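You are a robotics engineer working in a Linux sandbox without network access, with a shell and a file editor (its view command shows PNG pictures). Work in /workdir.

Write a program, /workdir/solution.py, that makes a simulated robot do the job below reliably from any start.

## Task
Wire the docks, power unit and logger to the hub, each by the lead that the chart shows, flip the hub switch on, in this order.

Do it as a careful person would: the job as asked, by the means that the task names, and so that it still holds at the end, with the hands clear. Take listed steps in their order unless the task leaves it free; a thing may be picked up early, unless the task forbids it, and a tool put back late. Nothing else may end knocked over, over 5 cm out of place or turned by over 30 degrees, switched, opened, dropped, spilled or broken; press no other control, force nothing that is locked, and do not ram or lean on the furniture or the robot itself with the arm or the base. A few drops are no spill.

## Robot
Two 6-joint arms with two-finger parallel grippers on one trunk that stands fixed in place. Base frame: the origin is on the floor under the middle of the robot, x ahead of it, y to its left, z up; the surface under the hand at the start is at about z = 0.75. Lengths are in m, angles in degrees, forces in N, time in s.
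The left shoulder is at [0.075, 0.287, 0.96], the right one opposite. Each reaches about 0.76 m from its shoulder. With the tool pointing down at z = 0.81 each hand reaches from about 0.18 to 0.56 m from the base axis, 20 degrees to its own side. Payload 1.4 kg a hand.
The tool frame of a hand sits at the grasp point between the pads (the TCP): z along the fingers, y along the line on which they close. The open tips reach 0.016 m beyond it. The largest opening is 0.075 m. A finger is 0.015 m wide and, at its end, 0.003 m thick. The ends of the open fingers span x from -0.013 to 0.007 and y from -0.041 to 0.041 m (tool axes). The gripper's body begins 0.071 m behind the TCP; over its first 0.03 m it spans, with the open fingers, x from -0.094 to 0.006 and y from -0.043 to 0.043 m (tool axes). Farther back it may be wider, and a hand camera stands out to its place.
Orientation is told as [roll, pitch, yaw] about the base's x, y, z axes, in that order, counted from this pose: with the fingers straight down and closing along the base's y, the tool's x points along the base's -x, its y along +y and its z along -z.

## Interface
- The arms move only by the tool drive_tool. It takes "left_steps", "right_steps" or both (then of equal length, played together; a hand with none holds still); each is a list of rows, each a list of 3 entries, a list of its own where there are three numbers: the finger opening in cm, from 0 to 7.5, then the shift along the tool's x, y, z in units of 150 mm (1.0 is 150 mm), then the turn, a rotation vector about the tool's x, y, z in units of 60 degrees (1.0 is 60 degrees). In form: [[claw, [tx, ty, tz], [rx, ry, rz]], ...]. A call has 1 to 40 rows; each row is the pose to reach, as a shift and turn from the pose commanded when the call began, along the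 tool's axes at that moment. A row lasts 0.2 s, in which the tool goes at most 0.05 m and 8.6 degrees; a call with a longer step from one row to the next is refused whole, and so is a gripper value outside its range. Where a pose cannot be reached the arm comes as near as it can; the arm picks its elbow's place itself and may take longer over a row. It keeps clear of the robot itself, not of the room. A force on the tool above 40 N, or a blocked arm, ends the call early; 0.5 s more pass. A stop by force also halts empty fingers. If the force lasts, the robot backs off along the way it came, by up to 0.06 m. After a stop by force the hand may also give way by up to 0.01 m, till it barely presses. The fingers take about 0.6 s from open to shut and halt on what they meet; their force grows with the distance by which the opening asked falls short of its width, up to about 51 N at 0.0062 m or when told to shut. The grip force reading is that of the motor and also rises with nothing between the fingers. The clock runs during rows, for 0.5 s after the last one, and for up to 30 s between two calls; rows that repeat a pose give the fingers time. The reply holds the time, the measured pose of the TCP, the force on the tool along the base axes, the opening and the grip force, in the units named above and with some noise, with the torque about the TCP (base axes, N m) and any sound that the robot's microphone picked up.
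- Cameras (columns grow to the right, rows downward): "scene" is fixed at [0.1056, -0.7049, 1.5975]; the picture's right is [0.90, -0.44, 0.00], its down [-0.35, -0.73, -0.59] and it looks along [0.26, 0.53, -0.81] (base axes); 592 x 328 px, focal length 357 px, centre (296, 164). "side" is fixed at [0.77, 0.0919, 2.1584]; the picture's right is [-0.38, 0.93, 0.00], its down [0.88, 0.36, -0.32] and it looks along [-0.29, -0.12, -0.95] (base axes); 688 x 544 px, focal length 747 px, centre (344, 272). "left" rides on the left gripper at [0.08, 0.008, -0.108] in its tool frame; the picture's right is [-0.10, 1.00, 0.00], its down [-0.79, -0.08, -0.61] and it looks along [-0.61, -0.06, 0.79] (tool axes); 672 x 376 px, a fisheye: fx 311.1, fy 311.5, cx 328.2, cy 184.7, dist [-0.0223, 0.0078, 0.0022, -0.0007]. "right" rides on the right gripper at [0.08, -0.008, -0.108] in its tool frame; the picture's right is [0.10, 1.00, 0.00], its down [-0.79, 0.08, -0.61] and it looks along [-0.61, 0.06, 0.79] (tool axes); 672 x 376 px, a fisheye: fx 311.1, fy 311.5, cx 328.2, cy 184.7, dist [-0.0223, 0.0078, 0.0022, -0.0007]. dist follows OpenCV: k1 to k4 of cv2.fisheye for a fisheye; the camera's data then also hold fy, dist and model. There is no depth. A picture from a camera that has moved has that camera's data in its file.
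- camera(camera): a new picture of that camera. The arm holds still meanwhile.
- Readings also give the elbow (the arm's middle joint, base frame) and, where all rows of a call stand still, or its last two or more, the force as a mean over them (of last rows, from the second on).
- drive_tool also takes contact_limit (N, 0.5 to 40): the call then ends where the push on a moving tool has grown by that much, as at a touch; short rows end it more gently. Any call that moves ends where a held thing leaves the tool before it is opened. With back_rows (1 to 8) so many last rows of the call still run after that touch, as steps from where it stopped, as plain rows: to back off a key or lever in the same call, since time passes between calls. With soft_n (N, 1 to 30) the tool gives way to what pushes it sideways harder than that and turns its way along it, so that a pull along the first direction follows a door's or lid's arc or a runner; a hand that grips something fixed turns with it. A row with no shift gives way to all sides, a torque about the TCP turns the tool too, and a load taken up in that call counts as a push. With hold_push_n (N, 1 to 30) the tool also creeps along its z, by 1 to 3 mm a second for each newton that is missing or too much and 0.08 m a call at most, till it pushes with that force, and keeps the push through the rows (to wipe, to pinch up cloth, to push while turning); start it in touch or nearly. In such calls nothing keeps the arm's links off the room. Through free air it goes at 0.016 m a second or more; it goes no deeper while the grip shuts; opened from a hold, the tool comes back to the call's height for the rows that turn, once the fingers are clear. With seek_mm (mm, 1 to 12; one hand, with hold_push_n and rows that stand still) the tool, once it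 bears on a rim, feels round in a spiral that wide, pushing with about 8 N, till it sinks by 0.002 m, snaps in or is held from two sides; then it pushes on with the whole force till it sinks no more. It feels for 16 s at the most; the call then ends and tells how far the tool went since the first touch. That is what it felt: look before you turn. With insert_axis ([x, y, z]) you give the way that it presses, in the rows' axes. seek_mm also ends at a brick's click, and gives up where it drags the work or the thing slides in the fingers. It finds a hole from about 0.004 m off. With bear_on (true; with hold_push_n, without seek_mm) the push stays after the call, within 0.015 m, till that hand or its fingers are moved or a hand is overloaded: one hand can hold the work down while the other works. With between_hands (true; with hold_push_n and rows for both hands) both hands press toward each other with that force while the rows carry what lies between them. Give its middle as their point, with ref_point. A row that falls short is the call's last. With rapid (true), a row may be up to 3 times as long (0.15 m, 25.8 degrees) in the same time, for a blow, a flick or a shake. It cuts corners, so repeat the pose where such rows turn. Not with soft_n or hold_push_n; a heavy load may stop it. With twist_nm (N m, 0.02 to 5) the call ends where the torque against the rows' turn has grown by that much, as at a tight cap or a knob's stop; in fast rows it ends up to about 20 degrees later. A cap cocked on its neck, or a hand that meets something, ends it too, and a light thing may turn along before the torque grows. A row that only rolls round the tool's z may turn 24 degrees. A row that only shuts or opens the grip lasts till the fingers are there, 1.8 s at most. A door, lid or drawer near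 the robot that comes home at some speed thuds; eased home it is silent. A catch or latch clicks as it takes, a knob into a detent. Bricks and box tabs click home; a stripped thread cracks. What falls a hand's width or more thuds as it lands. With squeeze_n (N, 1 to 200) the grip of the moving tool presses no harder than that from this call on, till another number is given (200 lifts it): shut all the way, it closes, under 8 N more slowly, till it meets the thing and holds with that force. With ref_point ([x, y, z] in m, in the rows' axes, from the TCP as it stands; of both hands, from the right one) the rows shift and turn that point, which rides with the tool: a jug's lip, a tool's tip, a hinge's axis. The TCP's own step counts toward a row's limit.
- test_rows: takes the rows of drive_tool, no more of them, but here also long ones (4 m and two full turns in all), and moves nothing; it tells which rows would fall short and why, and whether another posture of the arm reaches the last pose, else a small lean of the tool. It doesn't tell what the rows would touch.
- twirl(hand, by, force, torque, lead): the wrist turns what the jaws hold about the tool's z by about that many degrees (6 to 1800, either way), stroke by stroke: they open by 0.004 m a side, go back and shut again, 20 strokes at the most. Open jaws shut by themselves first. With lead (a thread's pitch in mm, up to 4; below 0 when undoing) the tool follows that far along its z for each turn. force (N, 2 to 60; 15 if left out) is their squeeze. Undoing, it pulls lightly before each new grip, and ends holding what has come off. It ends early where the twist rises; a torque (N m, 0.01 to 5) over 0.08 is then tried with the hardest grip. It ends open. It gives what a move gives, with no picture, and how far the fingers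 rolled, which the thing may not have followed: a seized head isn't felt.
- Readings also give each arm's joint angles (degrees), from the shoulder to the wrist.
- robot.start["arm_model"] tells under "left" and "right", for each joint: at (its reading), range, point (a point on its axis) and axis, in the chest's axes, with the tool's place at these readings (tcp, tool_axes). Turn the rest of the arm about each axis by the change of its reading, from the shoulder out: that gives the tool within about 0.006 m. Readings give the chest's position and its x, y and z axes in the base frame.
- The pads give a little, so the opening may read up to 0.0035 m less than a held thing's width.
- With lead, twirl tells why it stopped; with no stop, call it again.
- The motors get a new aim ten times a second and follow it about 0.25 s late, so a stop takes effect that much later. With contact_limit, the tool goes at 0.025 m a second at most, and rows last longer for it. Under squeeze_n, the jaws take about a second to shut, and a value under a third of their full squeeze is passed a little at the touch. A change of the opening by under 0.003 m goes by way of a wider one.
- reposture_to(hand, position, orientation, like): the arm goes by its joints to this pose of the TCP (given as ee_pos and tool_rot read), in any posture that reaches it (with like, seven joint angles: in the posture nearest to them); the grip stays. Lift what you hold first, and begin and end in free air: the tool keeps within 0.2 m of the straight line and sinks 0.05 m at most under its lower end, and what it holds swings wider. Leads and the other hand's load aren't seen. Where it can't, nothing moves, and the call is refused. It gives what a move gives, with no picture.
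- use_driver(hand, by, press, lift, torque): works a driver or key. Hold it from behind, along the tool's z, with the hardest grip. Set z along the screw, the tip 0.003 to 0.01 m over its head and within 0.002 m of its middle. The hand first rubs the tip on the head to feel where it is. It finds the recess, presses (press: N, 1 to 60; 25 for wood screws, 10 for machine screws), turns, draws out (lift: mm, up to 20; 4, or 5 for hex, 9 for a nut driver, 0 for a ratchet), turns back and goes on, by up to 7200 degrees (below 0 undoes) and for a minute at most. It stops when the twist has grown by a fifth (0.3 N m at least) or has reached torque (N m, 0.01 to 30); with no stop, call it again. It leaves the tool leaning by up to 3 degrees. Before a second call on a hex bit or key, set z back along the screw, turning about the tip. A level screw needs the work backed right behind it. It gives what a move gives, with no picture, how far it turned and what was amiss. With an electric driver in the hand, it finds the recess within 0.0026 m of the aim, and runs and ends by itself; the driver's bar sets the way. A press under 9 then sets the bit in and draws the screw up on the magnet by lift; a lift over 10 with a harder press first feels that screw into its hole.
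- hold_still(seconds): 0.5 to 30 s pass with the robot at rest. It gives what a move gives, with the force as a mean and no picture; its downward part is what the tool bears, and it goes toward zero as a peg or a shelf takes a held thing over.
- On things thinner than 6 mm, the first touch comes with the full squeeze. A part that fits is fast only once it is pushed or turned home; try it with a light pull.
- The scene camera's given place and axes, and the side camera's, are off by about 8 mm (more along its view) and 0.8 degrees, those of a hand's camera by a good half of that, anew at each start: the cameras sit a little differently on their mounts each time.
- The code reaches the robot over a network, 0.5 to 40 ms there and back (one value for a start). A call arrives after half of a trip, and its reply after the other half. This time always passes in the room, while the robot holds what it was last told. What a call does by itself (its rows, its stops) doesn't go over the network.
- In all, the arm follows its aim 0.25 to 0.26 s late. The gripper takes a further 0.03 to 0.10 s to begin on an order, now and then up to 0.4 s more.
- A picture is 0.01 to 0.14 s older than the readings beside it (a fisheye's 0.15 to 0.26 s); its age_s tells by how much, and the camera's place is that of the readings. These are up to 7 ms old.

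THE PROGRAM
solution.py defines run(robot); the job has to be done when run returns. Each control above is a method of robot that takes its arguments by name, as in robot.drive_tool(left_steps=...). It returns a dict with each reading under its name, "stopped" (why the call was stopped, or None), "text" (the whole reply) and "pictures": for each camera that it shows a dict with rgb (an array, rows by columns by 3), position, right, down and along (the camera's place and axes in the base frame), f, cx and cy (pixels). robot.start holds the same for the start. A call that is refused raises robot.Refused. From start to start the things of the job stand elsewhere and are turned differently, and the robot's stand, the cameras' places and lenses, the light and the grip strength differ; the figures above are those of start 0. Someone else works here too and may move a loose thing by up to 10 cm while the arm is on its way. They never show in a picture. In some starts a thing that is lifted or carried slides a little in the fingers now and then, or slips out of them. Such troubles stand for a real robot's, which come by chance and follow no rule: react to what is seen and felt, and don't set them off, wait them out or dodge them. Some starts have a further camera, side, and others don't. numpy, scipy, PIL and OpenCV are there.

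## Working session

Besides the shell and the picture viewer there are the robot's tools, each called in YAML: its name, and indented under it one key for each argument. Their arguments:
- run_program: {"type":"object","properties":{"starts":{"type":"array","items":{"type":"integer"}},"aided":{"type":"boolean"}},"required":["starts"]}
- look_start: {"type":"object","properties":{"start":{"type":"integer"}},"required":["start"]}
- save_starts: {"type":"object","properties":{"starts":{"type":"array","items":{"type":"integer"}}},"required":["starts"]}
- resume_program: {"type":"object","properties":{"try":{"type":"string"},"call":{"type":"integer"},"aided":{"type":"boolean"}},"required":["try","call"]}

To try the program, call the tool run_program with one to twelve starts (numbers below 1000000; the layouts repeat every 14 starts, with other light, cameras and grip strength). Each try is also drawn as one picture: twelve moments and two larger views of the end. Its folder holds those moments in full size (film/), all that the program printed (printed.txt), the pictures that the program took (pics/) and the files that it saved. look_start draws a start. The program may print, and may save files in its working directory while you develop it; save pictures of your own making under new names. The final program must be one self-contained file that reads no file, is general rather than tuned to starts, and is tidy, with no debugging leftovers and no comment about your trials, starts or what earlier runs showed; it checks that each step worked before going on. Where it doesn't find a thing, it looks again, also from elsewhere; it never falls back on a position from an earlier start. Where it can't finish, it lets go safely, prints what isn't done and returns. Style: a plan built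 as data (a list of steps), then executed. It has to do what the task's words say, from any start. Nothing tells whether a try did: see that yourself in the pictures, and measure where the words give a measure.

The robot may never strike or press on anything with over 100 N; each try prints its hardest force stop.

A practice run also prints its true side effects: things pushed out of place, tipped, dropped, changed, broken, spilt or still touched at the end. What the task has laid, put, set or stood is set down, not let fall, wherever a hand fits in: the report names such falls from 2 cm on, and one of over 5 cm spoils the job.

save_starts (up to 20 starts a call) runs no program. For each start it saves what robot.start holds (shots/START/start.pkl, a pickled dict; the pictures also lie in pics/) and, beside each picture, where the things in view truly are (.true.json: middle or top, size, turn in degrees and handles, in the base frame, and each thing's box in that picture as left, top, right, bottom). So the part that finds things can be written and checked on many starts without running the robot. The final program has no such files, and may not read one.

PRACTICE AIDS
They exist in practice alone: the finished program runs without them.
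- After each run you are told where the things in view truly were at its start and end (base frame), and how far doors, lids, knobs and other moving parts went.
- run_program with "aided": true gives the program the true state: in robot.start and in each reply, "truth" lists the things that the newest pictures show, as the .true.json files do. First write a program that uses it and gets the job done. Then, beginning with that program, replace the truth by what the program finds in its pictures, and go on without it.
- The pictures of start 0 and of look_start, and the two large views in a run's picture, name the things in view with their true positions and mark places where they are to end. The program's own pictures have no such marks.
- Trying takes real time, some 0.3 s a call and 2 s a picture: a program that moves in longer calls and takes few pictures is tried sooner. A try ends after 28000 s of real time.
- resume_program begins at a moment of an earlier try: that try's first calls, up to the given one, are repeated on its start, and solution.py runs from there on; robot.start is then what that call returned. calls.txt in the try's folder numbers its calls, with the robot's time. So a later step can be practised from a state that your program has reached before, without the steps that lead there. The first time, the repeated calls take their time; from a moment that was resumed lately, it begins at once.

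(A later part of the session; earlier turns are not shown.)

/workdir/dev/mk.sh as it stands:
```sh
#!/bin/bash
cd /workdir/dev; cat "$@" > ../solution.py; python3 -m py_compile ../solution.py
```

```bash
cd /workdir; ls; ls src dev runs; cat src/mk.sh; cat src/a_geom.py src/b_picture.py
```

```text
__pycache__
dev
old
pics
runs
shots
solution.py
src
start0
view
dev:
_all.py
base.py
e1.py
e2.py
e3.py
fit.py
geo.pkl
geo2.pkl
geo3.pkl
geo4.pkl
kin.py
lib.py
mask_left.npy
mask_right.npy
mk.sh
mont.py
ortho.py
orthos.pkl
state0.pkl
t1.py
t10.py
t2.py
t3.py
t4.py
t5.py
t6.py
t7.py
t8.py
t9.py
u1.py
u2.py
u3.py
u4.py
u5.py
u6.py
u7.py
u8.py
u9.py
x1.py
x2.py
xc.py

runs:
002_start0
003_start0
004_start0
005_start0
006_start0
007_start0
008_start0
009_start0
010_start0
011_start0
012_start0
013_start0
014_start0
015_start0
016_start0
017_start0
018_start0

src:
a_geom.py
b_picture.py
c_bench.py
d_arm.py
dbg.py
mk.sh
#!/bin/bash
cd /workdir/src; cat [a-z]_*.py "$@" > ../solution.py; python3 -m py_compile ../solution.py
from functools import lru_cache

import cv2
import numpy as np
from scipy.ndimage import maximum_filter, uniform_filter
from scipy.spatial import ConvexHull
from scipy.spatial.transform import Rotation

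X, Y, Z = np.eye(3)
HANDS = ("left", "right")
SIDE = {"left": 1, "right": -1}
OTHER = {"left": "right", "right": "left"}
RANDOM = np.random.default_rng(0)


class Trouble(Exception):
    """A step did not work."""


# ---------------------------------------------------------------- geometry

def norm(v):
    return np.sqrt(np.einsum("...i,...i", v, v))


def dot(a, b):
    return np.einsum("...i,...i", a, b)


def unit(v):
    v = np.asarray(v, float)
    return v / np.maximum(norm(v), 1e-12)[..., None]


def spin(vector):
    """The rotation matrix of one rotation vector, or of many."""
    vector = np.asarray(vector, float)
    if vector.ndim == 1:
        return cv2.Rodrigues(vector)[0]
    return Rotation.from_rotvec(vector.reshape(-1, 3)).as_matrix().reshape(vector.shape + (3,))


def about(axis, degrees):
    return spin(np.radians(degrees)[..., None] * axis)


def rotvec(matrix):
    return Rotation.from_matrix(matrix).as_rotvec()


def degrees_between(a, b):
    return np.degrees(np.arccos(np.clip(dot(unit(a), unit(b)), -1, 1)))


class Pose:
    """A rigid placement, or a list of them: origin p, and the axes as the columns of R."""

    def __init__(self, p=(0, 0, 0), R=np.eye(3)):
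        p, R = np.asarray(p, float), np.asarray(R, float)
        shape = np.broadcast_shapes(p.shape[:-1], R.shape[:-2])
        self.p, self.R = np.broadcast_to(p, shape + (3,)), np.broadcast_to(R, shape + (3, 3))
        self.x, self.y, self.z = (self.R[..., k] for k in range(3))

    @staticmethod
    def from_axes(p, x, z):
        z = unit(z)
        x = unit(x - dot(x, z)[..., None] * z)
        return Pose(p, np.stack([x, np.cross(z, x), z], -1))

    @staticmethod
    def join(poses):
        return Pose(np.concatenate([a.p.reshape(-1, 3) for a in poses]),
                    np.concatenate([a.R.reshape(-1, 3, 3) for a in poses]))

    def __getitem__(self, index):
        return Pose(self.p[index], self.R[index])

    def __len__(self):
        return len(self.p)

    def __matmul__(self, other):
        if isinstance(other, Pose):
            return Pose(self.p + (self.R @ other.p[..., None])[..., 0], self.R @ other.R)
        other = np.asarray(other, float)
        return other @ self.R.swapaxes(-1, -2) + (self.p if other.ndim == 1 else self.p[..., None, :])

    def inv(self):
        back = self.R.swapaxes(-1, -2)
        return Pose(-(back @ self.p[..., None])[..., 0], back)

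    def shifted(self, offset):
        return Pose(self.p + offset, self.R)

    def nudged(self, twist):
        return Pose(self.p + twist[..., :3], spin(twist[..., 3:]) @ self.R)

    def minus(self, other):
        return np.concatenate([self.p - other.p, rotvec(self.R @ other.R.swapaxes(-1, -2))], -1)


DOWN = np.diag([-1.0, 1.0, -1.0])


def tool_axes(yaw, lean):
    """Fingers down, then leaned to point toward the heading yaw."""
    return about(Z, yaw) @ about(Y, -lean) @ DOWN


def box_corners(low, high):
    return np.array([[x, y, z] for x in (low[0], high[0]) for y in (low[1], high[1])
                     for z in (low[2], high[2])], float)


class Solid:
    """A convex body: its faces as planes, and points along its edges."""

    def __init__(self, corners, spacing=0.02):
        hull = ConvexHull(corners)
        self.planes = np.unique(hull.equations.round(6), axis=0)
        ends = {tuple(sorted(face[[k, k - 1]])) for face in hull.simplices for k in range(3)}
        runs = [np.linspace(a, b, int(norm(a - b) / spacing) + 2) for a, b in hull.points[list(ends)]]
        self.points = np.unique(np.concatenate(runs).round(5), axis=0)

    def distance(self, points):
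        return (points @ self.planes[:, :3].T + self.planes[:, 3]).max(-1)

    def hit(self, origin, rays, margin=0.0):
        """How far each ray runs before it enters the body."""
        slope = rays @ self.planes[:, :3].T.astype(rays.dtype) + 1e-9
        reach = (margin - self.planes[:, :3] @ origin - self.planes[:, 3]).astype(rays.dtype) / slope
        enter, leave = np.where(slope < 0, reach, -9).max(-1), np.where(slope > 0, reach, 9).min(-1)
        return np.where((leave > enter) & (enter > 0), enter, 9)


def box_distance(points, boxes):
    """From each point to the nearest of these upright boxes, each given by two corners."""
    nearest = np.full(points.shape[:-1], 9.0)
    for box in boxes:
        out = np.maximum(box[:3] - points, points - box[3:])
        nearest = np.minimum(nearest, norm(np.maximum(out, 0)) + np.minimum(out.max(-1), 0))
    return nearest


# ---------------------------------------------------------------- pictures

PAINT = {"table": (125, 125, 118), "red": (150, 30, 30), "yellow": (180, 140, 25), "green": (25, 100, 45),
         "blue": (30, 60, 150), "white": (170, 170, 165), "black": (44, 46, 54)}


def hues(log_rgb):
    """Red against green, yellow against blue, and lightness."""
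    r, g, b = np.moveaxis(log_rgb, -1, 0)
    return np.stack([r - g, (r + g) / 2 - b, 0.2 * (r + g + b)], -1).astype(np.float32)


TINT = {name: hues(np.log(np.array(rgb) + 12.0) - np.log(np.array(PAINT["table"]) + 12.0))
        for name, rgb in PAINT.items()}


class Picture:
    """A picture with its lens; pose is the camera's place in the frame worked in."""

    def __init__(self, data):
        self.rgb = np.asarray(data["rgb"])
        axes = np.column_stack([data["right"], data["down"], data["along"]])
        self.given = self.pose = Pose(data["position"], Rotation.from_matrix(axes).as_matrix())
        self.focal = np.array([data["f"], data.get("fy", data["f"])], float)
        self.centre = np.array([data["cx"], data["cy"]], float)
        self.dist = data.get("dist")
        self.log = cv2.GaussianBlur(np.log(self.rgb.astype(np.float32) + 12), (0, 0), 0.7)
        height, width = self.rgb.shape[:2]
        grid = np.stack(np.meshgrid(np.arange(0, width, 2), np.arange(0, height, 2)), -1)
        self.rays = (self.ray(grid) @ self.pose.R).astype(np.float32)
        inside = ((grid > 2) & (grid < [width - 4, height - 4])).all(-1) & (self.rays[..., 2] > 0.53)
        self.depth = np.where(inside, 9, 0).astype(np.float32)
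        self.behind = {colour: ~inside for colour in PAINT}
        self.likeness = lru_cache(None)(self.colour_likeness)
        self.tool = None

    def bend(self, angle):
        a2, k = angle * angle, self.dist
        return 1 + a2 * (k[0] + a2 * (k[1] + a2 * (k[2] + a2 * k[3])))

    def project(self, points, pose=None):
        pose = self.pose if pose is None else pose
        d = (np.asarray(points) - pose.p) @ pose.R
        if self.dist is None:
            return self.centre + self.focal * d[..., :2] / np.maximum(d[..., 2:], 1e-3)
        radius = np.maximum(norm(d[..., :2]), 1e-9)
        angle = np.arctan2(radius, d[..., 2])
        scale = angle * self.bend(np.minimum(angle, 1.4)) / radius
        return self.centre + self.focal * d[..., :2] * scale[..., None]

    def ray(self, pixels):
        m = (np.asarray(pixels, float) - self.centre) / self.focal
        if self.dist is None:
            return unit(np.concatenate([m, np.ones_like(m[..., :1])], -1)) @ self.pose.R.T
        bent = angle = np.maximum(norm(m), 1e-9)[..., None]
        for _ in range(4):
            angle = bent / self.bend(angle)
        return np.concatenate([m / bent * np.sin(angle), np.cos(angle)], -1) @ self.pose.R.T

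    def sample(self, pixels, image=None):
        image = self.log if image is None else image
        flat = pixels.reshape(-1, 2).astype(np.float32)
        grid = np.pad(flat, ((0, -len(flat) % 256), (0, 0))).reshape(-1, 256, 2)
        out = cv2.remap(image, grid, None, cv2.INTER_LINEAR, borderMode=cv2.BORDER_REPLICATE)
        return out.reshape((-1,) + image.shape[2:])[:len(flat)].reshape(pixels.shape[:-1] + image.shape[2:])

    def sees(self, pixels, distance=5.0):
        """Whether the view through these pixels is free for that distance."""
        column, row = np.moveaxis(np.rint(pixels / 2).astype(int), -1, 0)
        return self.depth[row.clip(0, len(self.depth) - 1), column.clip(0, self.depth.shape[1] - 1)] > distance

    def cover(self, solid, place, colours, margin=0.0):
        """Notes that a solid of these colours stands in the view."""
        camera = place.inv() @ self.pose
        pixels = self.project(solid.points, camera)
        low = np.clip(pixels.min(0) / 2 - 12, 0, 9999).astype(int)
        high = np.clip(pixels.max(0) / 2 + 12, 0, 9999).astype(int)
        window = np.s_[low[1]:high[1], low[0]:high[0]]
        depth = solid.hit(camera.p, self.rays[window] @ camera.R.T.astype(np.float32), margin)
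        self.depth[window] = np.minimum(self.depth[window], depth)
        for colour in colours:
            self.behind[colour][window] |= depth < 9

    def colour_likeness(self, colour):
        """For each pixel, from 0 to 1: how much it looks like a lead of this colour."""
        tones = hues(self.log)
        rays = self.rays @ self.pose.R.T
        spot = self.pose.p + rays * self.pose.p[2] / np.maximum(-rays[..., 2:], 1e-3)
        free = self.depth > 5
        table = free & (np.abs(spot[..., 0]) < 0.25) & (np.abs(spot[..., 1]) < 0.5)
        level = np.median(tones[::2, ::2][table if table.sum() > 500 else self.depth > 0], 0)
        plain = np.where(free, tones[::2, ::2, 2], level[2])[::2, ::2]
        plain = cv2.medianBlur(np.clip(128 + 150 * (plain - level[2]), 0, 255).astype(np.uint8), 23)
        light = tones[..., 2] - level[2] - (cv2.resize(plain, tones.shape[1::-1]) - 128.0) / 150
        chroma = tones[..., :2] - level[:2]
        if colour == "black":
            like = -light / 0.3 - 0.4 - 3 * np.maximum(norm(chroma) - 0.25, 0)
        elif colour == "white":
            like = light / 0.12 - 0.1 - 5 * np.maximum(norm(chroma) - 0.15, 0)
        else:
            tint = TINT[colour][:2] / norm(TINT[colour][:2]) ** 2
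            like = 2 * chroma @ tint - 2.5 * np.abs(chroma @ [tint[1], -tint[0]]) - 0.15
        return np.clip(like, 0, 1).astype(np.float32)

    def edge_offsets(self, pixels, normals, reach):
        """How far along its normal each run of pixels lies from an edge, and how clear that is."""
        steps = np.arange(-reach - 1, reach + 1.1, 0.5)
        profile = self.sample(pixels[:, None] + steps[:, None, None] * normals[:, None, None]).mean(2)
        slope, steps = norm(profile[:, 2:] - profile[:, :-2]), steps[1:-1]
        peaks = np.zeros_like(slope)
        peaks[:, 1:-1] = slope[:, 1:-1] * (slope[:, 1:-1] >= np.maximum(slope[:, 2:], slope[:, :-2]))
        best = (np.minimum(peaks, 0.3) * np.exp(-(steps / reach) ** 2)).argmax(1).clip(1, len(steps) - 2)
        rows = np.arange(len(best))
        before, top, after = (slope[rows, best + k] for k in (-1, 0, 1))
        between = np.clip(0.5 * (before - after) / np.minimum(before - 2 * top + after, -1e-6), -1, 1)
        return steps[best] + 0.5 * between, peaks[rows, best]
```

```bash
cd /workdir; cat src/c_bench.py src/dbg.py
```

```text
# ---------------------------------------------------------------- the devices
# The bench frame lies on the table under the middle of the hub's row of sockets, with x
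# toward the docks. The devices are screwed down in one set; where it stands is found by sight.

TABLE_Z = 0.75
BEVEL = 0.0015
DOCK_Y = {"red": 0.15, "yellow": 0.05, "green": -0.05, "blue": -0.15}
UNIT_Y = {"power unit": 0.2755, "logger": -0.2755}
PORT_Y = {"POWER": 0.085, "1": 0.051, "2": 0.017, "3": -0.017, "4": -0.051, "DATA": -0.085}
HUB_TOP, DEVICE_TOP = 0.0267, 0.0255
HOUSINGS = np.array([[-0.0375, -0.1297, 0, 0.0239, 0.1297, HUB_TOP]]
                    + [[0.0554, y - 0.037, 0, 0.0935, y + 0.037, DEVICE_TOP] for y in DOCK_Y.values()]
                    + [[-0.0033, y - 0.038, 0, 0.1054, y + 0.038, DEVICE_TOP] for y in UNIT_Y.values()])
MICE = np.array([[0.097, y - 0.037, 0, 0.212, y + 0.037, 0.045] for y in DOCK_Y.values()])
SOCKETS = {**{name: np.array([0, y, HUB_TOP]) for name, y in PORT_Y.items()},
           **{name + " dock": np.array([0.0755, y, DEVICE_TOP]) for name, y in DOCK_Y.items()},
           **{name: np.array([0.0225, y, DEVICE_TOP]) for name, y in UNIT_Y.items()}}
HOUSING_PAINT = ["black", *DOCK_Y, "white", "white"]
KNOB = np.array([-0.018, -0.122, 0, 0.012, -0.108, 0.041])
CHART = np.array([0.21, -0.22, 0, 0.4, 0.22, 0.3])
FIXTURES = np.vstack([HOUSINGS, MICE, KNOB, CHART])
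FIXTURE_PAINT = ([[paint] for paint in HOUSING_PAINT] + [[paint, "white", "black"] for paint in DOCK_Y]
                 + [["red", "yellow"], list(PAINT)])
FIXTURE_SOLIDS = [Solid(box_corners(box[:3], box[3:])) for box in FIXTURES]


def housing_edges():
    """Short pieces of the housings' edges: middle, half length, both faces' normals, weight."""
    pieces = []

    def add(start, end, first, second, weight):
        start, end = (np.array(p) - BEVEL * (first + second) for p in (start, end))
        trim = 0.004 * unit(end - start)
        start, end = start + trim, end - trim
        count = max(1, round(norm(end - start) / 0.018))
        for k in range(count):
            step = (end - start) / count
            pieces.append([*(start + step * (k + 0.5)), *step / 2, *first, *second, weight])

    for (x0, y0, _, x1, y1, top), paint in zip(HOUSINGS, HOUSING_PAINT):
        add((x0, y0, 0), (x0, y1, 0), -Z, -X, 0.3)
        for x, ahead in ((x0, -X), (x1, X)):
            add((x, y0, top), (x, y1, top), Z, ahead, 1)
        for y, aside in ((y0, -Y), (y1, Y)):
            add((x0, y, top), (x1, y, top), Z, aside, 1)
            add((x0, y, 0), (x0, y, top), aside, -X, 1)
            if paint not in DOCK_Y:
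                add((x1, y, 0), (x1, y, top), aside, X, 1)
    return np.array(pieces)


EDGES = housing_edges()


def hidden(points, eye):
    """Which points the devices hide from the eye."""
    boxes = np.vstack([HOUSINGS, MICE])
    ray = (eye - points)[:, None] + 1e-9
    a, b = (boxes[:, :3] + 0.002 - points[:, None]) / ray, (boxes[:, 3:] - 0.002 - points[:, None]) / ray
    enter, leave = np.minimum(a, b).max(-1), np.maximum(a, b).min(-1)
    return ((leave > enter) & (leave > 0)).any(1)


def visible_edges(picture):
    middle, half, first, second = np.split(EDGES[:, :12], 4, 1)
    view = unit(picture.pose.p - middle)
    facing = np.column_stack([(view * first).sum(1), (view * second).sum(1)])
    crease = facing.min(1) > 0
    out = unit(np.cross(half, view))
    out *= np.sign((out * (first + second)).sum(1))[:, None]
    out[crease] = unit(first + second)[crease]
    points = middle + BEVEL * out
    runs = picture.project(points[:, None] + half[:, None] * np.linspace(-0.8, 0.8, 7)[:, None])
    along = runs[:, -1] - runs[:, 0]
    keep = ((facing.max(1) > 0) & (np.abs(facing).min(1) > 0.12) & ~hidden(points, picture.pose.p)
            & (norm(along) > 3) & picture.sees(runs, norm(points - picture.pose.p)[:, None]).all(1))
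    weight = EDGES[:, 12] * np.where(crease, 0.6, 1)
    return points[keep], runs[keep], unit(along[keep] @ [[0, 1], [-1, 0]]), weight[keep]


def fit_camera(picture, guess, doubt, reaches):
    """Moves the camera until the housings' edges fall on the picture's.

    guess and doubt are its pose and covariance beforehand. Returns how many pieces agree, what
    share of those in view they are, and the information matrix of what was seen.
    """
    prior = np.linalg.inv(doubt)
    for reach in reaches:
        points, runs, normals, weight = visible_edges(picture)
        if len(points) < 8:
            return 0, 0.0, np.zeros((6, 6))
        offsets, strength = picture.edge_offsets(runs, normals, reach)
        found = runs[:, 3] + normals * offsets[:, None]
        weight = weight * np.minimum(strength / 0.12, 1) * (strength > 0.04)

        def misfit(pose):
            return ((picture.project(points, pose) - found) * normals).sum(1)

        for scale in np.array([0.6, 0.6, 0.3, 0.3]) * reach:
            miss = misfit(picture.pose)
            moved = picture.pose.nudged(1e-5 * np.eye(6)).inv() @ points
            slope = (dot(picture.project(moved, Pose()) - found, normals) - miss).T / 1e-5
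            w = weight / (scale * (1 + (miss / scale) ** 2)) ** 2
            information = slope.T @ (slope * w[:, None])
            pull = slope.T @ (w * miss) + prior @ picture.pose.minus(guess)
            picture.pose = picture.pose.nudged(-np.linalg.solve(information + prior, pull))
    agree = int(((np.abs(misfit(picture.pose)) < 0.8) & (weight > 0)).sum())
    return agree, agree / len(points), information


def match_bench(picture, span, yaws):
    """Finds the devices by their colours in a view from above.

    Returns the score and the bench's pose, within span of the origin of the picture's frame.
    """
    cell = 0.004
    xs, ys = np.arange(-0.06, 0.12, cell), np.arange(-0.34, 0.34, cell)
    pattern = np.zeros((len(xs), len(ys), 3), np.float32)
    for (x0, y0, _, x1, y1, _), paint in zip(HOUSINGS, HOUSING_PAINT):
        pattern[np.ix_((xs > x0) & (xs < x1), (ys > y0) & (ys < y1))] = TINT[paint]
    gx, gy = np.meshgrid(np.arange(-0.06 - span, 0.12 + span, cell),
                         np.arange(-0.34 - span, 0.34 + span, cell), indexing="ij")
    colours, energy, best = hues(picture.log), (pattern ** 2).sum(-1), (0.0, None)
    for yaw in yaws:
        turn = about(Z, yaw)
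        pixels = picture.project(np.stack([gx, gy, np.full_like(gx, 0.022)], -1) @ turn.T)
        seen = picture.sees(pixels)
        if seen.sum() < 500:
            continue
        view = picture.sample(pixels, colours)
        view = ((view - np.median(view[seen], 0)) * seen[..., None]).astype(np.float32)
        score = (cv2.matchTemplate(view, pattern, cv2.TM_CCORR)
                 - 0.35 * cv2.matchTemplate(seen.astype(np.float32), energy, cv2.TM_CCORR)) / energy.sum()
        i, j = np.unravel_index(score.argmax(), score.shape)
        if score[i, j] > best[0]:
            best = float(score[i, j]), Pose(turn @ [i * cell - span, j * cell - span, 0], turn)
    return best


# ---- development aids
import pickle, os, time
np.set_printoptions(precision=4,suppress=True,linewidth=170)
LOG=[]
_call=Rig.call
def _logged(self,name,**a):
    r=_call(self,name,**a); self.ncalls=getattr(self,'ncalls',0)+1
    LOG.append((name,a,{k:v for k,v in r.items()})); return r
Rig.call=_logged
def extra(r): return ' | '.join(l for l in r['text'].split('\n') if not l.startswith(('left_','right_','chest','clock')) and 'joints allow' not in l)
def rig_state(rig):
    return (rig.bench.p,rig.bench.R,{h:(a.model.terms,a.model.covariance,[(q,c.p,c.R,w) for q,c,w in a.model.sightings],a.model.mount.p,a.model.mount.R,a.aim.p,a.aim.R,a.opening) for h,a in rig.arms.items()})
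def save_state(rig,name): pickle.dump(rig_state(rig),open(name,'wb'))
def load_state(rig,name):
    p,R,d=pickle.load(open(name,'rb')) if isinstance(name,str) else name; rig.bench=Pose(p,R)
    for h,(t,c,s,mp,mR,ap,aR,op) in d.items():
        rig.arms[h].aim=Pose(ap,aR); rig.arms[h].opening=op
        m=rig.arms[h].model=Calibration(h,rig.bench,Pose(mp,mR)); m.terms,m.covariance=t,c
        m.sightings=[(joints_for(h,rig.bench@Pose(q[0],q[1]))[0] if isinstance(q,tuple) else q,Pose(cp,cR),w) for q,cp,cR,w in s]
def mm(v): return np.round(np.asarray(v)*1000,1)
def tw(v): return f'{mm(v[:3])}mm {np.round(np.degrees(v[3:]),2)}deg'
```

```bash
cd /workdir; cat src/d_arm.py; cat dev/lib.py dev/u9.py
```

```text
# ---------------------------------------------------------------- the arms

JOINT_LOW = np.array([-148, -88, 2, -88, 20, -118.0])
JOINT_HIGH = np.array([173, 118, 175, 88, 160, 118.0])
STIFFNESS = np.array([80, 80, 80, 11, 10, 10.0])
SHOULDER = {hand: np.array([0.06, 0.3 * SIDE[hand], 0.96]) for hand in HANDS}
UPPER_ARM, FOREARM, WRIST = 0.264, np.array([0.245, 0, 0.06]), 0.074
WRIST_TO_TCP = np.array([0.044, 0, 0.1663])
LINK_MASS = np.array([1.5, 1.0, 0.47, 0.4, 0.75])
LENS = np.array([0.08, 0, -0.108])
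OPEN = 0.075


def chain(hand, q):
    """The joints' points and axes, and the tool's pose, at the joint angles q."""
    s, q = SIDE[hand], np.moveaxis(q, -1, 0)
    frame, points, axes = Pose(np.broadcast_to(SHOULDER[hand], q.shape[1:] + (3,))), [], []
    for axis, angle, link in ((-s * Z, q[0], 0.02 * X), (Y, q[1], UPPER_ARM * Z), (Y, q[2] - 90, FOREARM),
                              (Y, q[3], WRIST * X), (s * Z, q[4] - 90, 0 * X), (-s * X, q[5], 0 * X)):
        points.append(frame.p)
        axes.append(frame.R @ axis)
        turn = frame.R @ about(axis, angle)
        frame = Pose(frame.p + turn @ link, turn)
    turn = frame.R @ np.column_stack([-Z, Y, X])
    return np.stack(points, -2), np.stack(axes, -2), Pose(frame.p + turn @ WRIST_TO_TCP, turn)


def joints_for(hand, tool):
    """The joint angles for a tool pose, and the length by which the arm could reach farther."""
    s = SIDE[hand]
    x, y, z = np.moveaxis(tool @ -WRIST_TO_TCP - SHOULDER[hand], -1, 0)
    heading = np.arctan2(y, x)
    R = spin(-heading[..., None] * Z) @ tool.R
    swing, pitch = np.arcsin(np.clip(R[..., 1, 2], -1, 1)), np.arctan2(-R[..., 2, 2], R[..., 0, 2])
    out, up = np.hypot(x, y) - 0.02 - WRIST * np.cos(pitch), z + WRIST * np.sin(pitch)
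    a, b, span = UPPER_ARM, norm(FOREARM), np.hypot(out, up)
    elbow = np.arccos(np.clip((span ** 2 - a * a - b * b) / (2 * a * b), -1, 1))
    upper = np.arctan2(up, out) + np.arctan2(b * np.sin(elbow), a + b * np.cos(elbow))
    fore = upper - elbow - np.arctan2(FOREARM[2], FOREARM[0])
    rolled = spin(-swing[..., None] * Z) @ spin(-pitch[..., None] * Y) @ R
    roll = np.arctan2(rolled[..., 1, 0], -rolled[..., 2, 0])
    q = np.stack([-s * heading, np.pi / 2 - upper, upper - fore, pitch + fore, np.pi / 2 + s * swing, -s * roll], -1)
    return np.degrees(q), a + b - span


def gravity_torques(points, axes, tool):
    centres = np.stack([points[..., 1:3, :].mean(-2), points[..., 2:4, :].mean(-2), points[..., 4, :],
                        points[..., 4, :], tool @ [-0.04, 0, -0.11]], -2)
    moments = np.cross(centres[..., None, :, :] - points[..., None, :], -9.81 * Z) * LINK_MASS[:, None]
    return (np.triu(np.ones((6, 5)), -1) * dot(moments, axes[..., None, :])).sum(-1)


class Calibration:
    """Where a hand truly is on the bench, learned from what its camera sees of the devices.

    The terms: the camera's shift and turn on its mount, each joint's offset, each joint's sag
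    for a newton metre, and the shift and turn of the arm's foot.
    """

    SPREAD = np.array([0.004] * 3 + [0.009] * 3 + [0.03] * 6 + [1e-6, 0.001, 0.002, 0.006, 0.006, 1e-6]
                      + [0.015, 0.015, 0.006] + [0.003, 0.003, 0.01])
    SLACK = np.diag([0.0004 ** 2] * 3 + [0.0015 ** 2] * 3)

    def __init__(self, hand, bench, mount):
        self.hand, self.from_base, self.mount = hand, bench.inv(), mount
        self.terms = np.zeros(len(self.SPREAD))
        self.covariance = np.diag(self.SPREAD ** 2)
        self.sightings = []

    def foot(self):
        """The base frame as this arm has it, on the bench."""
        root, turn = self.from_base @ SHOULDER[self.hand], spin(self.terms[21:])
        return Pose(root - turn @ root + self.terms[18:21], turn) @ self.from_base

    def lens(self):
        """The camera's pose in the tool's frame."""
        return self.mount @ Pose(self.terms[:3], spin(self.terms[3:6]))

    def misreading(self, q):
        return np.degrees(self.terms[6:12] + self.terms[12:18] * gravity_torques(*chain(self.hand, q)))

    def tool(self, q):
        """The true pose at the joint readings q."""
        return self.foot() @ chain(self.hand, q + self.misreading(q))[2]

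    def joints(self, tool):
        """The joint readings at a true pose."""
        q = joints_for(self.hand, self.foot().inv() @ tool)[0]
        return q - self.misreading(q)

    def room(self, tool):
        """Degrees left to the nearest limit of a joint, or of the reach."""
        q, spare = joints_for(self.hand, self.foot().inv() @ tool)
        q = q - np.degrees(self.terms[6:12])
        return np.minimum(np.minimum(q - JOINT_LOW, JOINT_HIGH - q).min(-1), 700 * spare)

    def camera(self, q):
        """The camera's true pose, and how it changes with the terms."""
        points, axes, tool = chain(self.hand, q)
        torques = gravity_torques(points, axes, tool)[..., None, :]
        camera, foot = self.tool(q) @ self.lens(), self.foot()
        points, axes = foot @ points, axes @ foot.R.T
        levers = camera.p[..., None, :] - points
        slope = np.zeros(q.shape + self.terms.shape)
        slope[..., :3, :3] = slope[..., 3:, 3:6] = camera.R
        slope[..., 6:12] = np.concatenate([np.cross(axes, levers), axes], -1).swapaxes(-1, -2)
        slope[..., 12:18] = slope[..., 6:12] * torques
        slope[..., 18:] = np.eye(6)
        slope[..., :3, 21:] = np.cross(np.eye(3), levers[..., :1, :]).swapaxes(-1, -2)
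        return camera, slope

    def learn(self, q, camera, information):
        doubt = np.linalg.inv(0.5 * information + np.eye(6)) + self.SLACK
        self.sightings.append((q, camera, np.linalg.inv(doubt)))
        postures, cameras, weights = zip(*self.sightings)
        postures, cameras, weights = np.array(postures), Pose.join(cameras), np.array(weights)
        for _ in range(3):
            model, slope = self.camera(postures)
            miss = model.minus(cameras)
            surprise = np.einsum("ni,nij,nj->n", miss, weights, miss) * (len(postures) > 4)
            weighted = slope.swapaxes(1, 2) @ weights / (1 + surprise / 30)[:, None, None]
            self.covariance = np.linalg.inv((weighted @ slope).sum(0) + np.diag(self.SPREAD ** -2.0))
            pull = np.einsum("nij,nj->i", weighted, miss) + self.terms / self.SPREAD ** 2
            self.terms = self.terms - self.covariance @ pull


class Hand:
    """A hand's shape in its tool frame at one opening: fingers, body, motor and camera."""

    END = ((0.007, 0.016, 0.003), (-0.007, 0.016, 0.003), (-0.013, 0.013, 0.003))
    SEEN_END = ((0.002, 0.0155, 0.002), (-0.006, 0.0155, 0.002))
    KINK = ((0.006, -0.01, 0.006), (-0.028, -0.01, 0.005))
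    ROOT = ((0.007, -0.058, 0.028), (-0.07, -0.058, 0.02))

    def __init__(self, gap):
        def fingers(profile, spacing):
            return [Solid([[x, s * (gap / 2 + y), z] for x, z, thick in profile for y in (0, thick)], spacing)
                    for s in (1, -1)]

        camera = np.vstack([box_corners(LENS - [0.008, 0.018, 0.026], LENS + [0.02, 0.018, 0.006]),
                            box_corners((-0.012, -0.004, -0.124), (-0.01, 0.004, -0.114))])
        rest = fingers(self.KINK + self.ROOT, 0.025) + [
            Solid(box_corners((-0.097, -0.046, -0.1), (0.008, 0.046, -0.058)), 0.035),
            Solid(box_corners((-0.075, -0.032, -0.2), (-0.012, 0.032, -0.1)), 0.05), Solid(camera, 0.04)]
        self.solids = fingers(self.END + self.KINK, 0.01) + rest
        self.seen = fingers(self.SEEN_END + self.KINK, 0.01) + rest
        self.points = np.concatenate([solid.points for solid in self.solids])

    def distance(self, points):
        return np.min([solid.distance(points) for solid in self.solids], 0)


@lru_cache(None)
def hand_of_millimetres(gap):
    return Hand(gap / 1000)


def hand_shape(gap):
    return hand_of_millimetres(round(1000 * gap))


class Arm:
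    """One arm. Poses are true ones on the bench; aim is the commanded pose as the robot reads it."""

    def __init__(self, rig, hand):
        self.rig, self.hand = rig, hand
        self.aim, self.opening = self.read, self.gap
        self.model = None

    def reading(self, name):
        return self.rig.readings[f"{self.hand}_{name}"]

    @property
    def read(self):
        turn = Rotation.from_euler("xyz", self.reading("tool_rot"), degrees=True).as_matrix()
        return Pose(self.reading("ee_pos"), turn @ DOWN)

    @property
    def gap(self):
        return self.reading("finger_gap")

    @property
    def q(self):
        return joints_for(self.hand, self.read)[0]

    @property
    def aim_q(self):
        return joints_for(self.hand, self.aim)[0]

    @property
    def pose(self):
        return self.model.tool(self.q)

    @property
    def other(self):
        return self.rig.arms[OTHER[self.hand]]

    def drive(self, postures, step=0.04, **options):
        """Goes through these joint postures, each in one row or more; returns what the robot said."""
        rows, last = [], self.aim_q
        for q in postures:
            path = chain(self.hand, np.linspace(last, q, 9))[2]
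            change = path[1:].minus(path[:-1])
            count = int(8 * max(norm(change[:, :3]).max() / step, np.degrees(norm(change[:, 3:]).max()) / 8)) + 1
            rows += list(np.linspace(last, q, count + 1)[1:])
            last = q
        said = ""
        for first in range(0, len(rows), 40):
            reads = chain(self.hand, np.array(rows[first:first + 40]))[2]
            steps = self.aim.inv() @ reads
            steps = [[100 * self.opening, list(p / 0.15), list(turn / 60)]
                     for p, turn in zip(steps.p, np.degrees(rotvec(steps.R)))]
            reply = self.rig.call("drive_tool", **{self.hand + "_steps": steps}, **options)
            said += reply["text"]
            if reply["stopped"] or "out of reach" in reply["text"]:
                self.aim = self.read
                raise Trouble(f"the {self.hand} arm did not get there: {reply['stopped'] or 'out of reach'}")
            self.aim = reads[-1]
        return said

    @staticmethod
    def shaken(q):
        """Postures that die away round q, so that the joints' friction lets them come to rest there."""
        return [q + size * np.array([1, 1, 1, 2, 2, 2]) for size in (0.5, -0.4, 0.3, -0.2, 0.1, 0)]

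    def line(self, end, spacing=0.015):
        start = self.model.tool(self.aim_q)
        change = end.minus(start)
        shares = np.linspace(0, 1, int(norm(change[:3]) / spacing) + 2)[1:, None]
        return list(self.model.joints(start.nudged(shares * change)))

    def slide(self, tool, step=0.02):
        """Goes straight to a pose."""
        return self.drive(self.line(tool, step), 1.1 * step)

    def settle(self, tool, within=0.0015, tries=3):
        """Comes to rest at a pose near by, making up for the joints' sag and friction."""
        goal = q = self.model.joints(tool)
        for _ in range(tries):
            self.drive(self.line(self.model.tool(q)) + self.shaken(q), 0.02)
            if norm(self.pose.p - tool.p) < within:
                break
            q = q + 0.8 * (goal - self.q)

    def pressing(self, tool, point, force):
        """The postures to command so that a point of the tool presses with this force."""
        q = self.model.joints(tool)
        points, axes, _ = chain(self.hand, q)
        foot = self.model.foot()
        levers = (tool @ point)[..., None, :] - foot @ points
        return q + np.degrees(np.cross(axes @ foot.R.T, levers) @ force / STIFFNESS)

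    def grip(self, opening):
        self.opening = opening
        self.drive([self.aim_q] * 2)
        return self.gap

    def look(self):
        """A picture from the hand's camera, placed on the bench as well as the devices allow."""
        picture = Picture(self.rig.call("camera", camera=self.hand)["pictures"][self.hand])
        q = joints_for(self.hand, picture.given @ self.model.mount.inv())[0]
        guess, slope = self.model.camera(q)
        picture.pose = guess
        for solid in hand_shape(self.gap).seen[:5]:
            picture.cover(solid, self.model.tool(q), ["black"], 0.001)
        for solid in hand_shape(self.other.gap).seen:
            picture.cover(solid, self.other.pose, ["black"], 0.001)
        doubt = slope @ self.model.covariance @ slope.T + 4 * self.model.SLACK
        stage = min((len(self.model.sightings) + 2) // 3, 2)
        reaches, best = ([14, 10, 7], [10, 7], [6])[stage] + [4, 3, 2, 2], (-1,)
        for attempt in range((250, 30, 3)[stage]):
            picture.pose = guess.nudged(RANDOM.multivariate_normal(np.zeros(6), doubt) * min(attempt, 1))
            best = max(best, (*fit_camera(picture, guess, doubt, reaches), picture.pose), key=lambda f: f[0])
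            if best[0] >= 50 and best[1] > 0.72:
                break
        agree, share, information, picture.pose = best
        picture.quality = agree, round(share, 2)  #D
        picture.guess = guess  #D
        if agree >= (50, 50, 25)[stage] and share > (0.65, 0.62, 0.5)[stage]:
            self.model.learn(q, picture.pose, information)
        else:
            picture.pose = guess
        picture.tool = picture.pose @ self.model.lens().inv()
        for solid, colours in zip(FIXTURE_SOLIDS, FIXTURE_PAINT):
            picture.cover(solid, Pose(), colours, 0.001)
        return picture


class Rig:
    """The robot with its newest readings."""

    def __init__(self, robot):
        self.robot, self.readings = robot, dict(robot.start)
        self.arms = {hand: Arm(self, hand) for hand in HANDS}
        self.bench = None

    def call(self, name, **arguments):
        try:
            reply = getattr(self.robot, name)(**arguments)
        except self.robot.Refused as refusal:
            raise Trouble(f"{name} was refused: {refusal}")
        self.readings.update(reply)
        return reply

    def find_bench(self):
        pictures = self.robot.start["pictures"]
        middle = Pose([0.46, -0.05, TABLE_Z])
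        found = []
        for name in ("scene", "side"):
            if name in pictures:
                picture = Picture(pictures[name])
                picture.pose = middle.inv() @ picture.given
                found.append(match_bench(picture, 0.2, range(-15, 16, 3)))
        score, bench = max(found, key=lambda f: f[0])
        self.bench = middle @ bench
        for hand, arm in self.arms.items():
            arm.model = Calibration(hand, self.bench, arm.read.inv() @ Picture(pictures[hand]).given)


import glob,sys,pickle
_src=''.join(open(f).read() for f in sorted(glob.glob('/workdir/src/[a-z]_*.py')))+open('/workdir/src/dbg.py').read()
exec(compile(_src,'/workdir/dev/_all.py','exec')); open('/workdir/dev/_all.py','w').write(_src)
def runlog(n): return pickle.load(open(glob.glob(f'/workdir/runs/{n:03d}_*/log.pkl')[0],'rb'))
def rundir(n): return glob.glob(f'/workdir/runs/{n:03d}_*')[0]
class Fake:
    Refused=KeyError
    def __init__(s,start): s.start=pickle.load(open(f'/workdir/shots/{start}/start.pkl','rb')) if isinstance(start,int) else start
    def camera(s,camera): return s.next
def draw_edges(p,sc=1):
    im=cv2.resize(p.rgb[...,::-1].copy(),None,fx=sc,fy=sc,interpolation=cv2.INTER_CUBIC); m=cv2.resize(p.depth,im.shape[1::-1],interpolation=0)<5; im[m]=im[m]*0.8+[30,0,30]
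    pts,runs,n,w=visible_edges(p)
    for r in runs: cv2.polylines(im,[np.rint(((r+.5)*sc-.5)*8).astype(np.int32)],False,(0,255,255),1,cv2.LINE_AA,3)
    return im
def sheet(ims,cols,name):
    H=max(i.shape[0] for i in ims); W=max(i.shape[1] for i in ims)
    ims=[cv2.copyMakeBorder(i,0,H-i.shape[0],0,W-i.shape[1],0) for i in ims]
    while len(ims)%cols: ims.append(np.zeros_like(ims[0]))
    cv2.imwrite('/workdir/view/'+name+'.png',np.vstack([np.hstack(ims[k:k+cols]) for k in range(0,len(ims),cols)]))
from lib import *
R=Fake(0); rig=Rig(R); rig.find_bench(); ims=[]
for name,a,r in runlog(6)+runlog(18)+runlog(15)+runlog(12):
    if name=='camera' and a['camera'] in HANDS:
        h=a['camera']; R.next=r; t=time.time(); p=rig.arms[h].look(); print(h,p.quality,tw(p.pose.minus(p.guess)),round(time.time()-t,2)); ims.append(draw_edges(p))
    else: rig.readings.update(r)
for h in HANDS: m=rig.arms[h].model; print(mm(m.terms[:3]),np.degrees(m.terms[3:18]).round(2),mm(m.terms[18:21]))
save_state(rig,'/workdir/dev/state0.pkl')
sheet(ims[-6:],2,'a')
print(len(hand_shape(.02).points))
```

```bash
cd /workdir; cat dev/xc.py dev/x1.py dev/x2.py; ls runs/018_start0 runs/006_start0; cat dev/mont.py; ls shots shots/0 shots/0/pics
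```

```text
def park(a): a.move(Pose([-0.2,SIDE[a.hand]*0.36,0.24],tool_axes(0,0)),by_joints=True)
def begin(robot,run):
    import glob
    rig=Rig(robot); load_state(rig,glob.glob(f'/workdir/runs/{run:03d}_*/state.pkl')[0]); return rig
def shot(rig,*cams):
    return [rig.call('camera',camera=c) for c in cams]
def finish(rig):
    rig.call('hold_still',seconds=0.5); save_state(rig,'state.pkl'); pickle.dump(LOG,open('log.pkl','wb')); print('calls',rig.ncalls)
def settle(a,T,n=2):
    for _ in range(n):
        e=a.model.reading_for(T).minus(a.read); a.drive([a.aim.nudged(e)]*2)
    return tw(a.pose.minus(T))
def st(a): return f"{mm(a.pose.p)} F{np.array(a.reading('force'))} gap {a.gap} grip {a.reading('grasp_force')}"
B0=np.array([0.488,-0.091,0.75])
def tplug(c,yaw,sh=0.010):
    u=about(Z,yaw)@Y; return Pose.from_axes(np.array(c)-B0+sh*u,np.cross(u,Z),u)
def tr(rig,name):
    r=rig.call('camera',camera='side')
    return [(mm(np.array(t['centre'])-B0).tolist(),t['yaw'],t['tilt']) for t in r['truth'] if t['name']==name]
KJ=np.array([80,80,80,11,10,10.])
def pressed(a,read,tip,F):
    q=joints_for(a.hand,read)[0]; P,A,T=chain(a.hand,q)
    return chain(a.hand,q+np.degrees(np.cross(A,read@tip-P)@F/KJ))[2]
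def park(a): a.move(Pose([-0.2,SIDE[a.hand]*0.36,0.24],tool_axes(0,0)),by_joints=True)
def run(robot):
    rig=Rig(robot); f=rig.find_bench(); print(rig.bench.p,np.degrees(rotvec(rig.bench.R)))
    for h in HANDS: park(rig.arms[h])
    for h in HANDS:
        a=rig.arms[h]; s=SIDE[h]
        for x,y,z,yaw,lean in[(-.07,.08,.16,0,10),(-.04,.12,.13,-20,10),(-.05,.1,.1,0,30),(-.03,.05,.09,-40,35),(0,.1,.1,-70,25),(-.02,.05,.1,20,35),(-.12,.05,.12,-10,15)]:
            T=Pose([x,s*y,z],tool_axes(s*yaw,lean)); room=a.room(T)
            if room<3: print('skip',h,x,y,z,room); continue
            a.move(T,by_joints=True); a.drive([a.aim]); t=time.process_time(); p=a.look(); print(h,round(room),p.quality,tw(p.pose.minus(p.guess)),round(time.process_time()-t,2))
        m=a.model; print(mm(m.terms[:3]),np.degrees(m.terms[3:18]).round(2),mm(m.terms[18:21]))
        park(a)
    rig.call('hold_still',seconds=0.5)
    print(rig.ncalls); save_state(rig,'state.pkl'); pickle.dump(LOG,open('log.pkl','wb'))
def run(robot):
    rig=begin(robot,6); a=rig.arms['right']; b=rig.arms['left']
    def view(a,P,yaw,lean,up,back=0.0):
        R=tool_axes(yaw,lean); T=Pose(np.array(P)+up*Z+back*(about(Z,yaw)@X),R); print(round(a.room(T)),end=' ')
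        if a.room(T)<4: print(); return
        a.move(Pose(a.pose.p*[1,1,0]+[0,0,0.1],a.pose.R)); a.move(T.shifted(0.06*Z),by_joints=True); a.move(T); a.drive([a.aim]); print(a.look().quality)
    for P in([-0.055,-0.03,0],[-0.06,-0.36,0],[-0.097,-0.42,0],[-0.178,0.01,0]):
        view(a,P,0,0,0.045,0.04); view(a,P,0,40,0.045,0.01); view(a,P,-50 if P[1]<-0.1 else 60,35,0.05,0.0)
    T=Pose([-0.12,-0.45,0.06],tool_axes(0,-10)); a.move(T.shifted(0.05*Z),by_joints=True); a.move(T)
    for g in(0.075,0.055,0.035,0.02,0.008): a.grip(g); a.drive([a.aim]); a.look(False)
    finish(rig)
runs/006_start0:
calls.txt
film
film.png
log.pkl
pics
printed.txt
solution.py
state.pkl

runs/018_start0:
calls.txt
film
film.png
log.pkl
pics
printed.txt
solution.py
state.pkl
import sys, cv2, numpy as np
# usage: mont.py out cols scale file[:x0,y0,x1,y1] ...
out,cols,sc=sys.argv[1],int(sys.argv[2]),float(sys.argv[3])
ims=[]
for a in sys.argv[4:]:
    f,_,c=a.partition(':'); im=cv2.imread(f)
    if c: x0,y0,x1,y1=map(int,c.split(',')); im=im[y0:y1,x0:x1]
    im=cv2.resize(im,None,fx=sc,fy=sc,interpolation=cv2.INTER_CUBIC if sc>1 else cv2.INTER_AREA)
    cv2.putText(im,f.split('/')[-1][:-4],(4,16),0,0.55,(0,255,255),1); ims.append(im)
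H=max(i.shape[0] for i in ims); W=max(i.shape[1] for i in ims)
ims=[cv2.copyMakeBorder(i,0,H-i.shape[0],0,W-i.shape[1],0) for i in ims]
while len(ims)%cols: ims.append(np.zeros_like(ims[0]))
cv2.imwrite('/workdir/view/'+out+'.png',np.vstack([np.hstack(ims[k:k+cols]) for k in range(0,len(ims),cols)]))
shots:
0
1
10
11
12
13
2
3
4
5
6
7
8
9

shots/0:
pics
start.pkl

shots/0/pics:
000_left.json
000_left.png
000_left.true.json
000_right.json
000_right.png
000_right.true.json
000_scene.json
000_scene.png
000_scene.true.json
000_side.json
000_side.png
000_side.true.json
```

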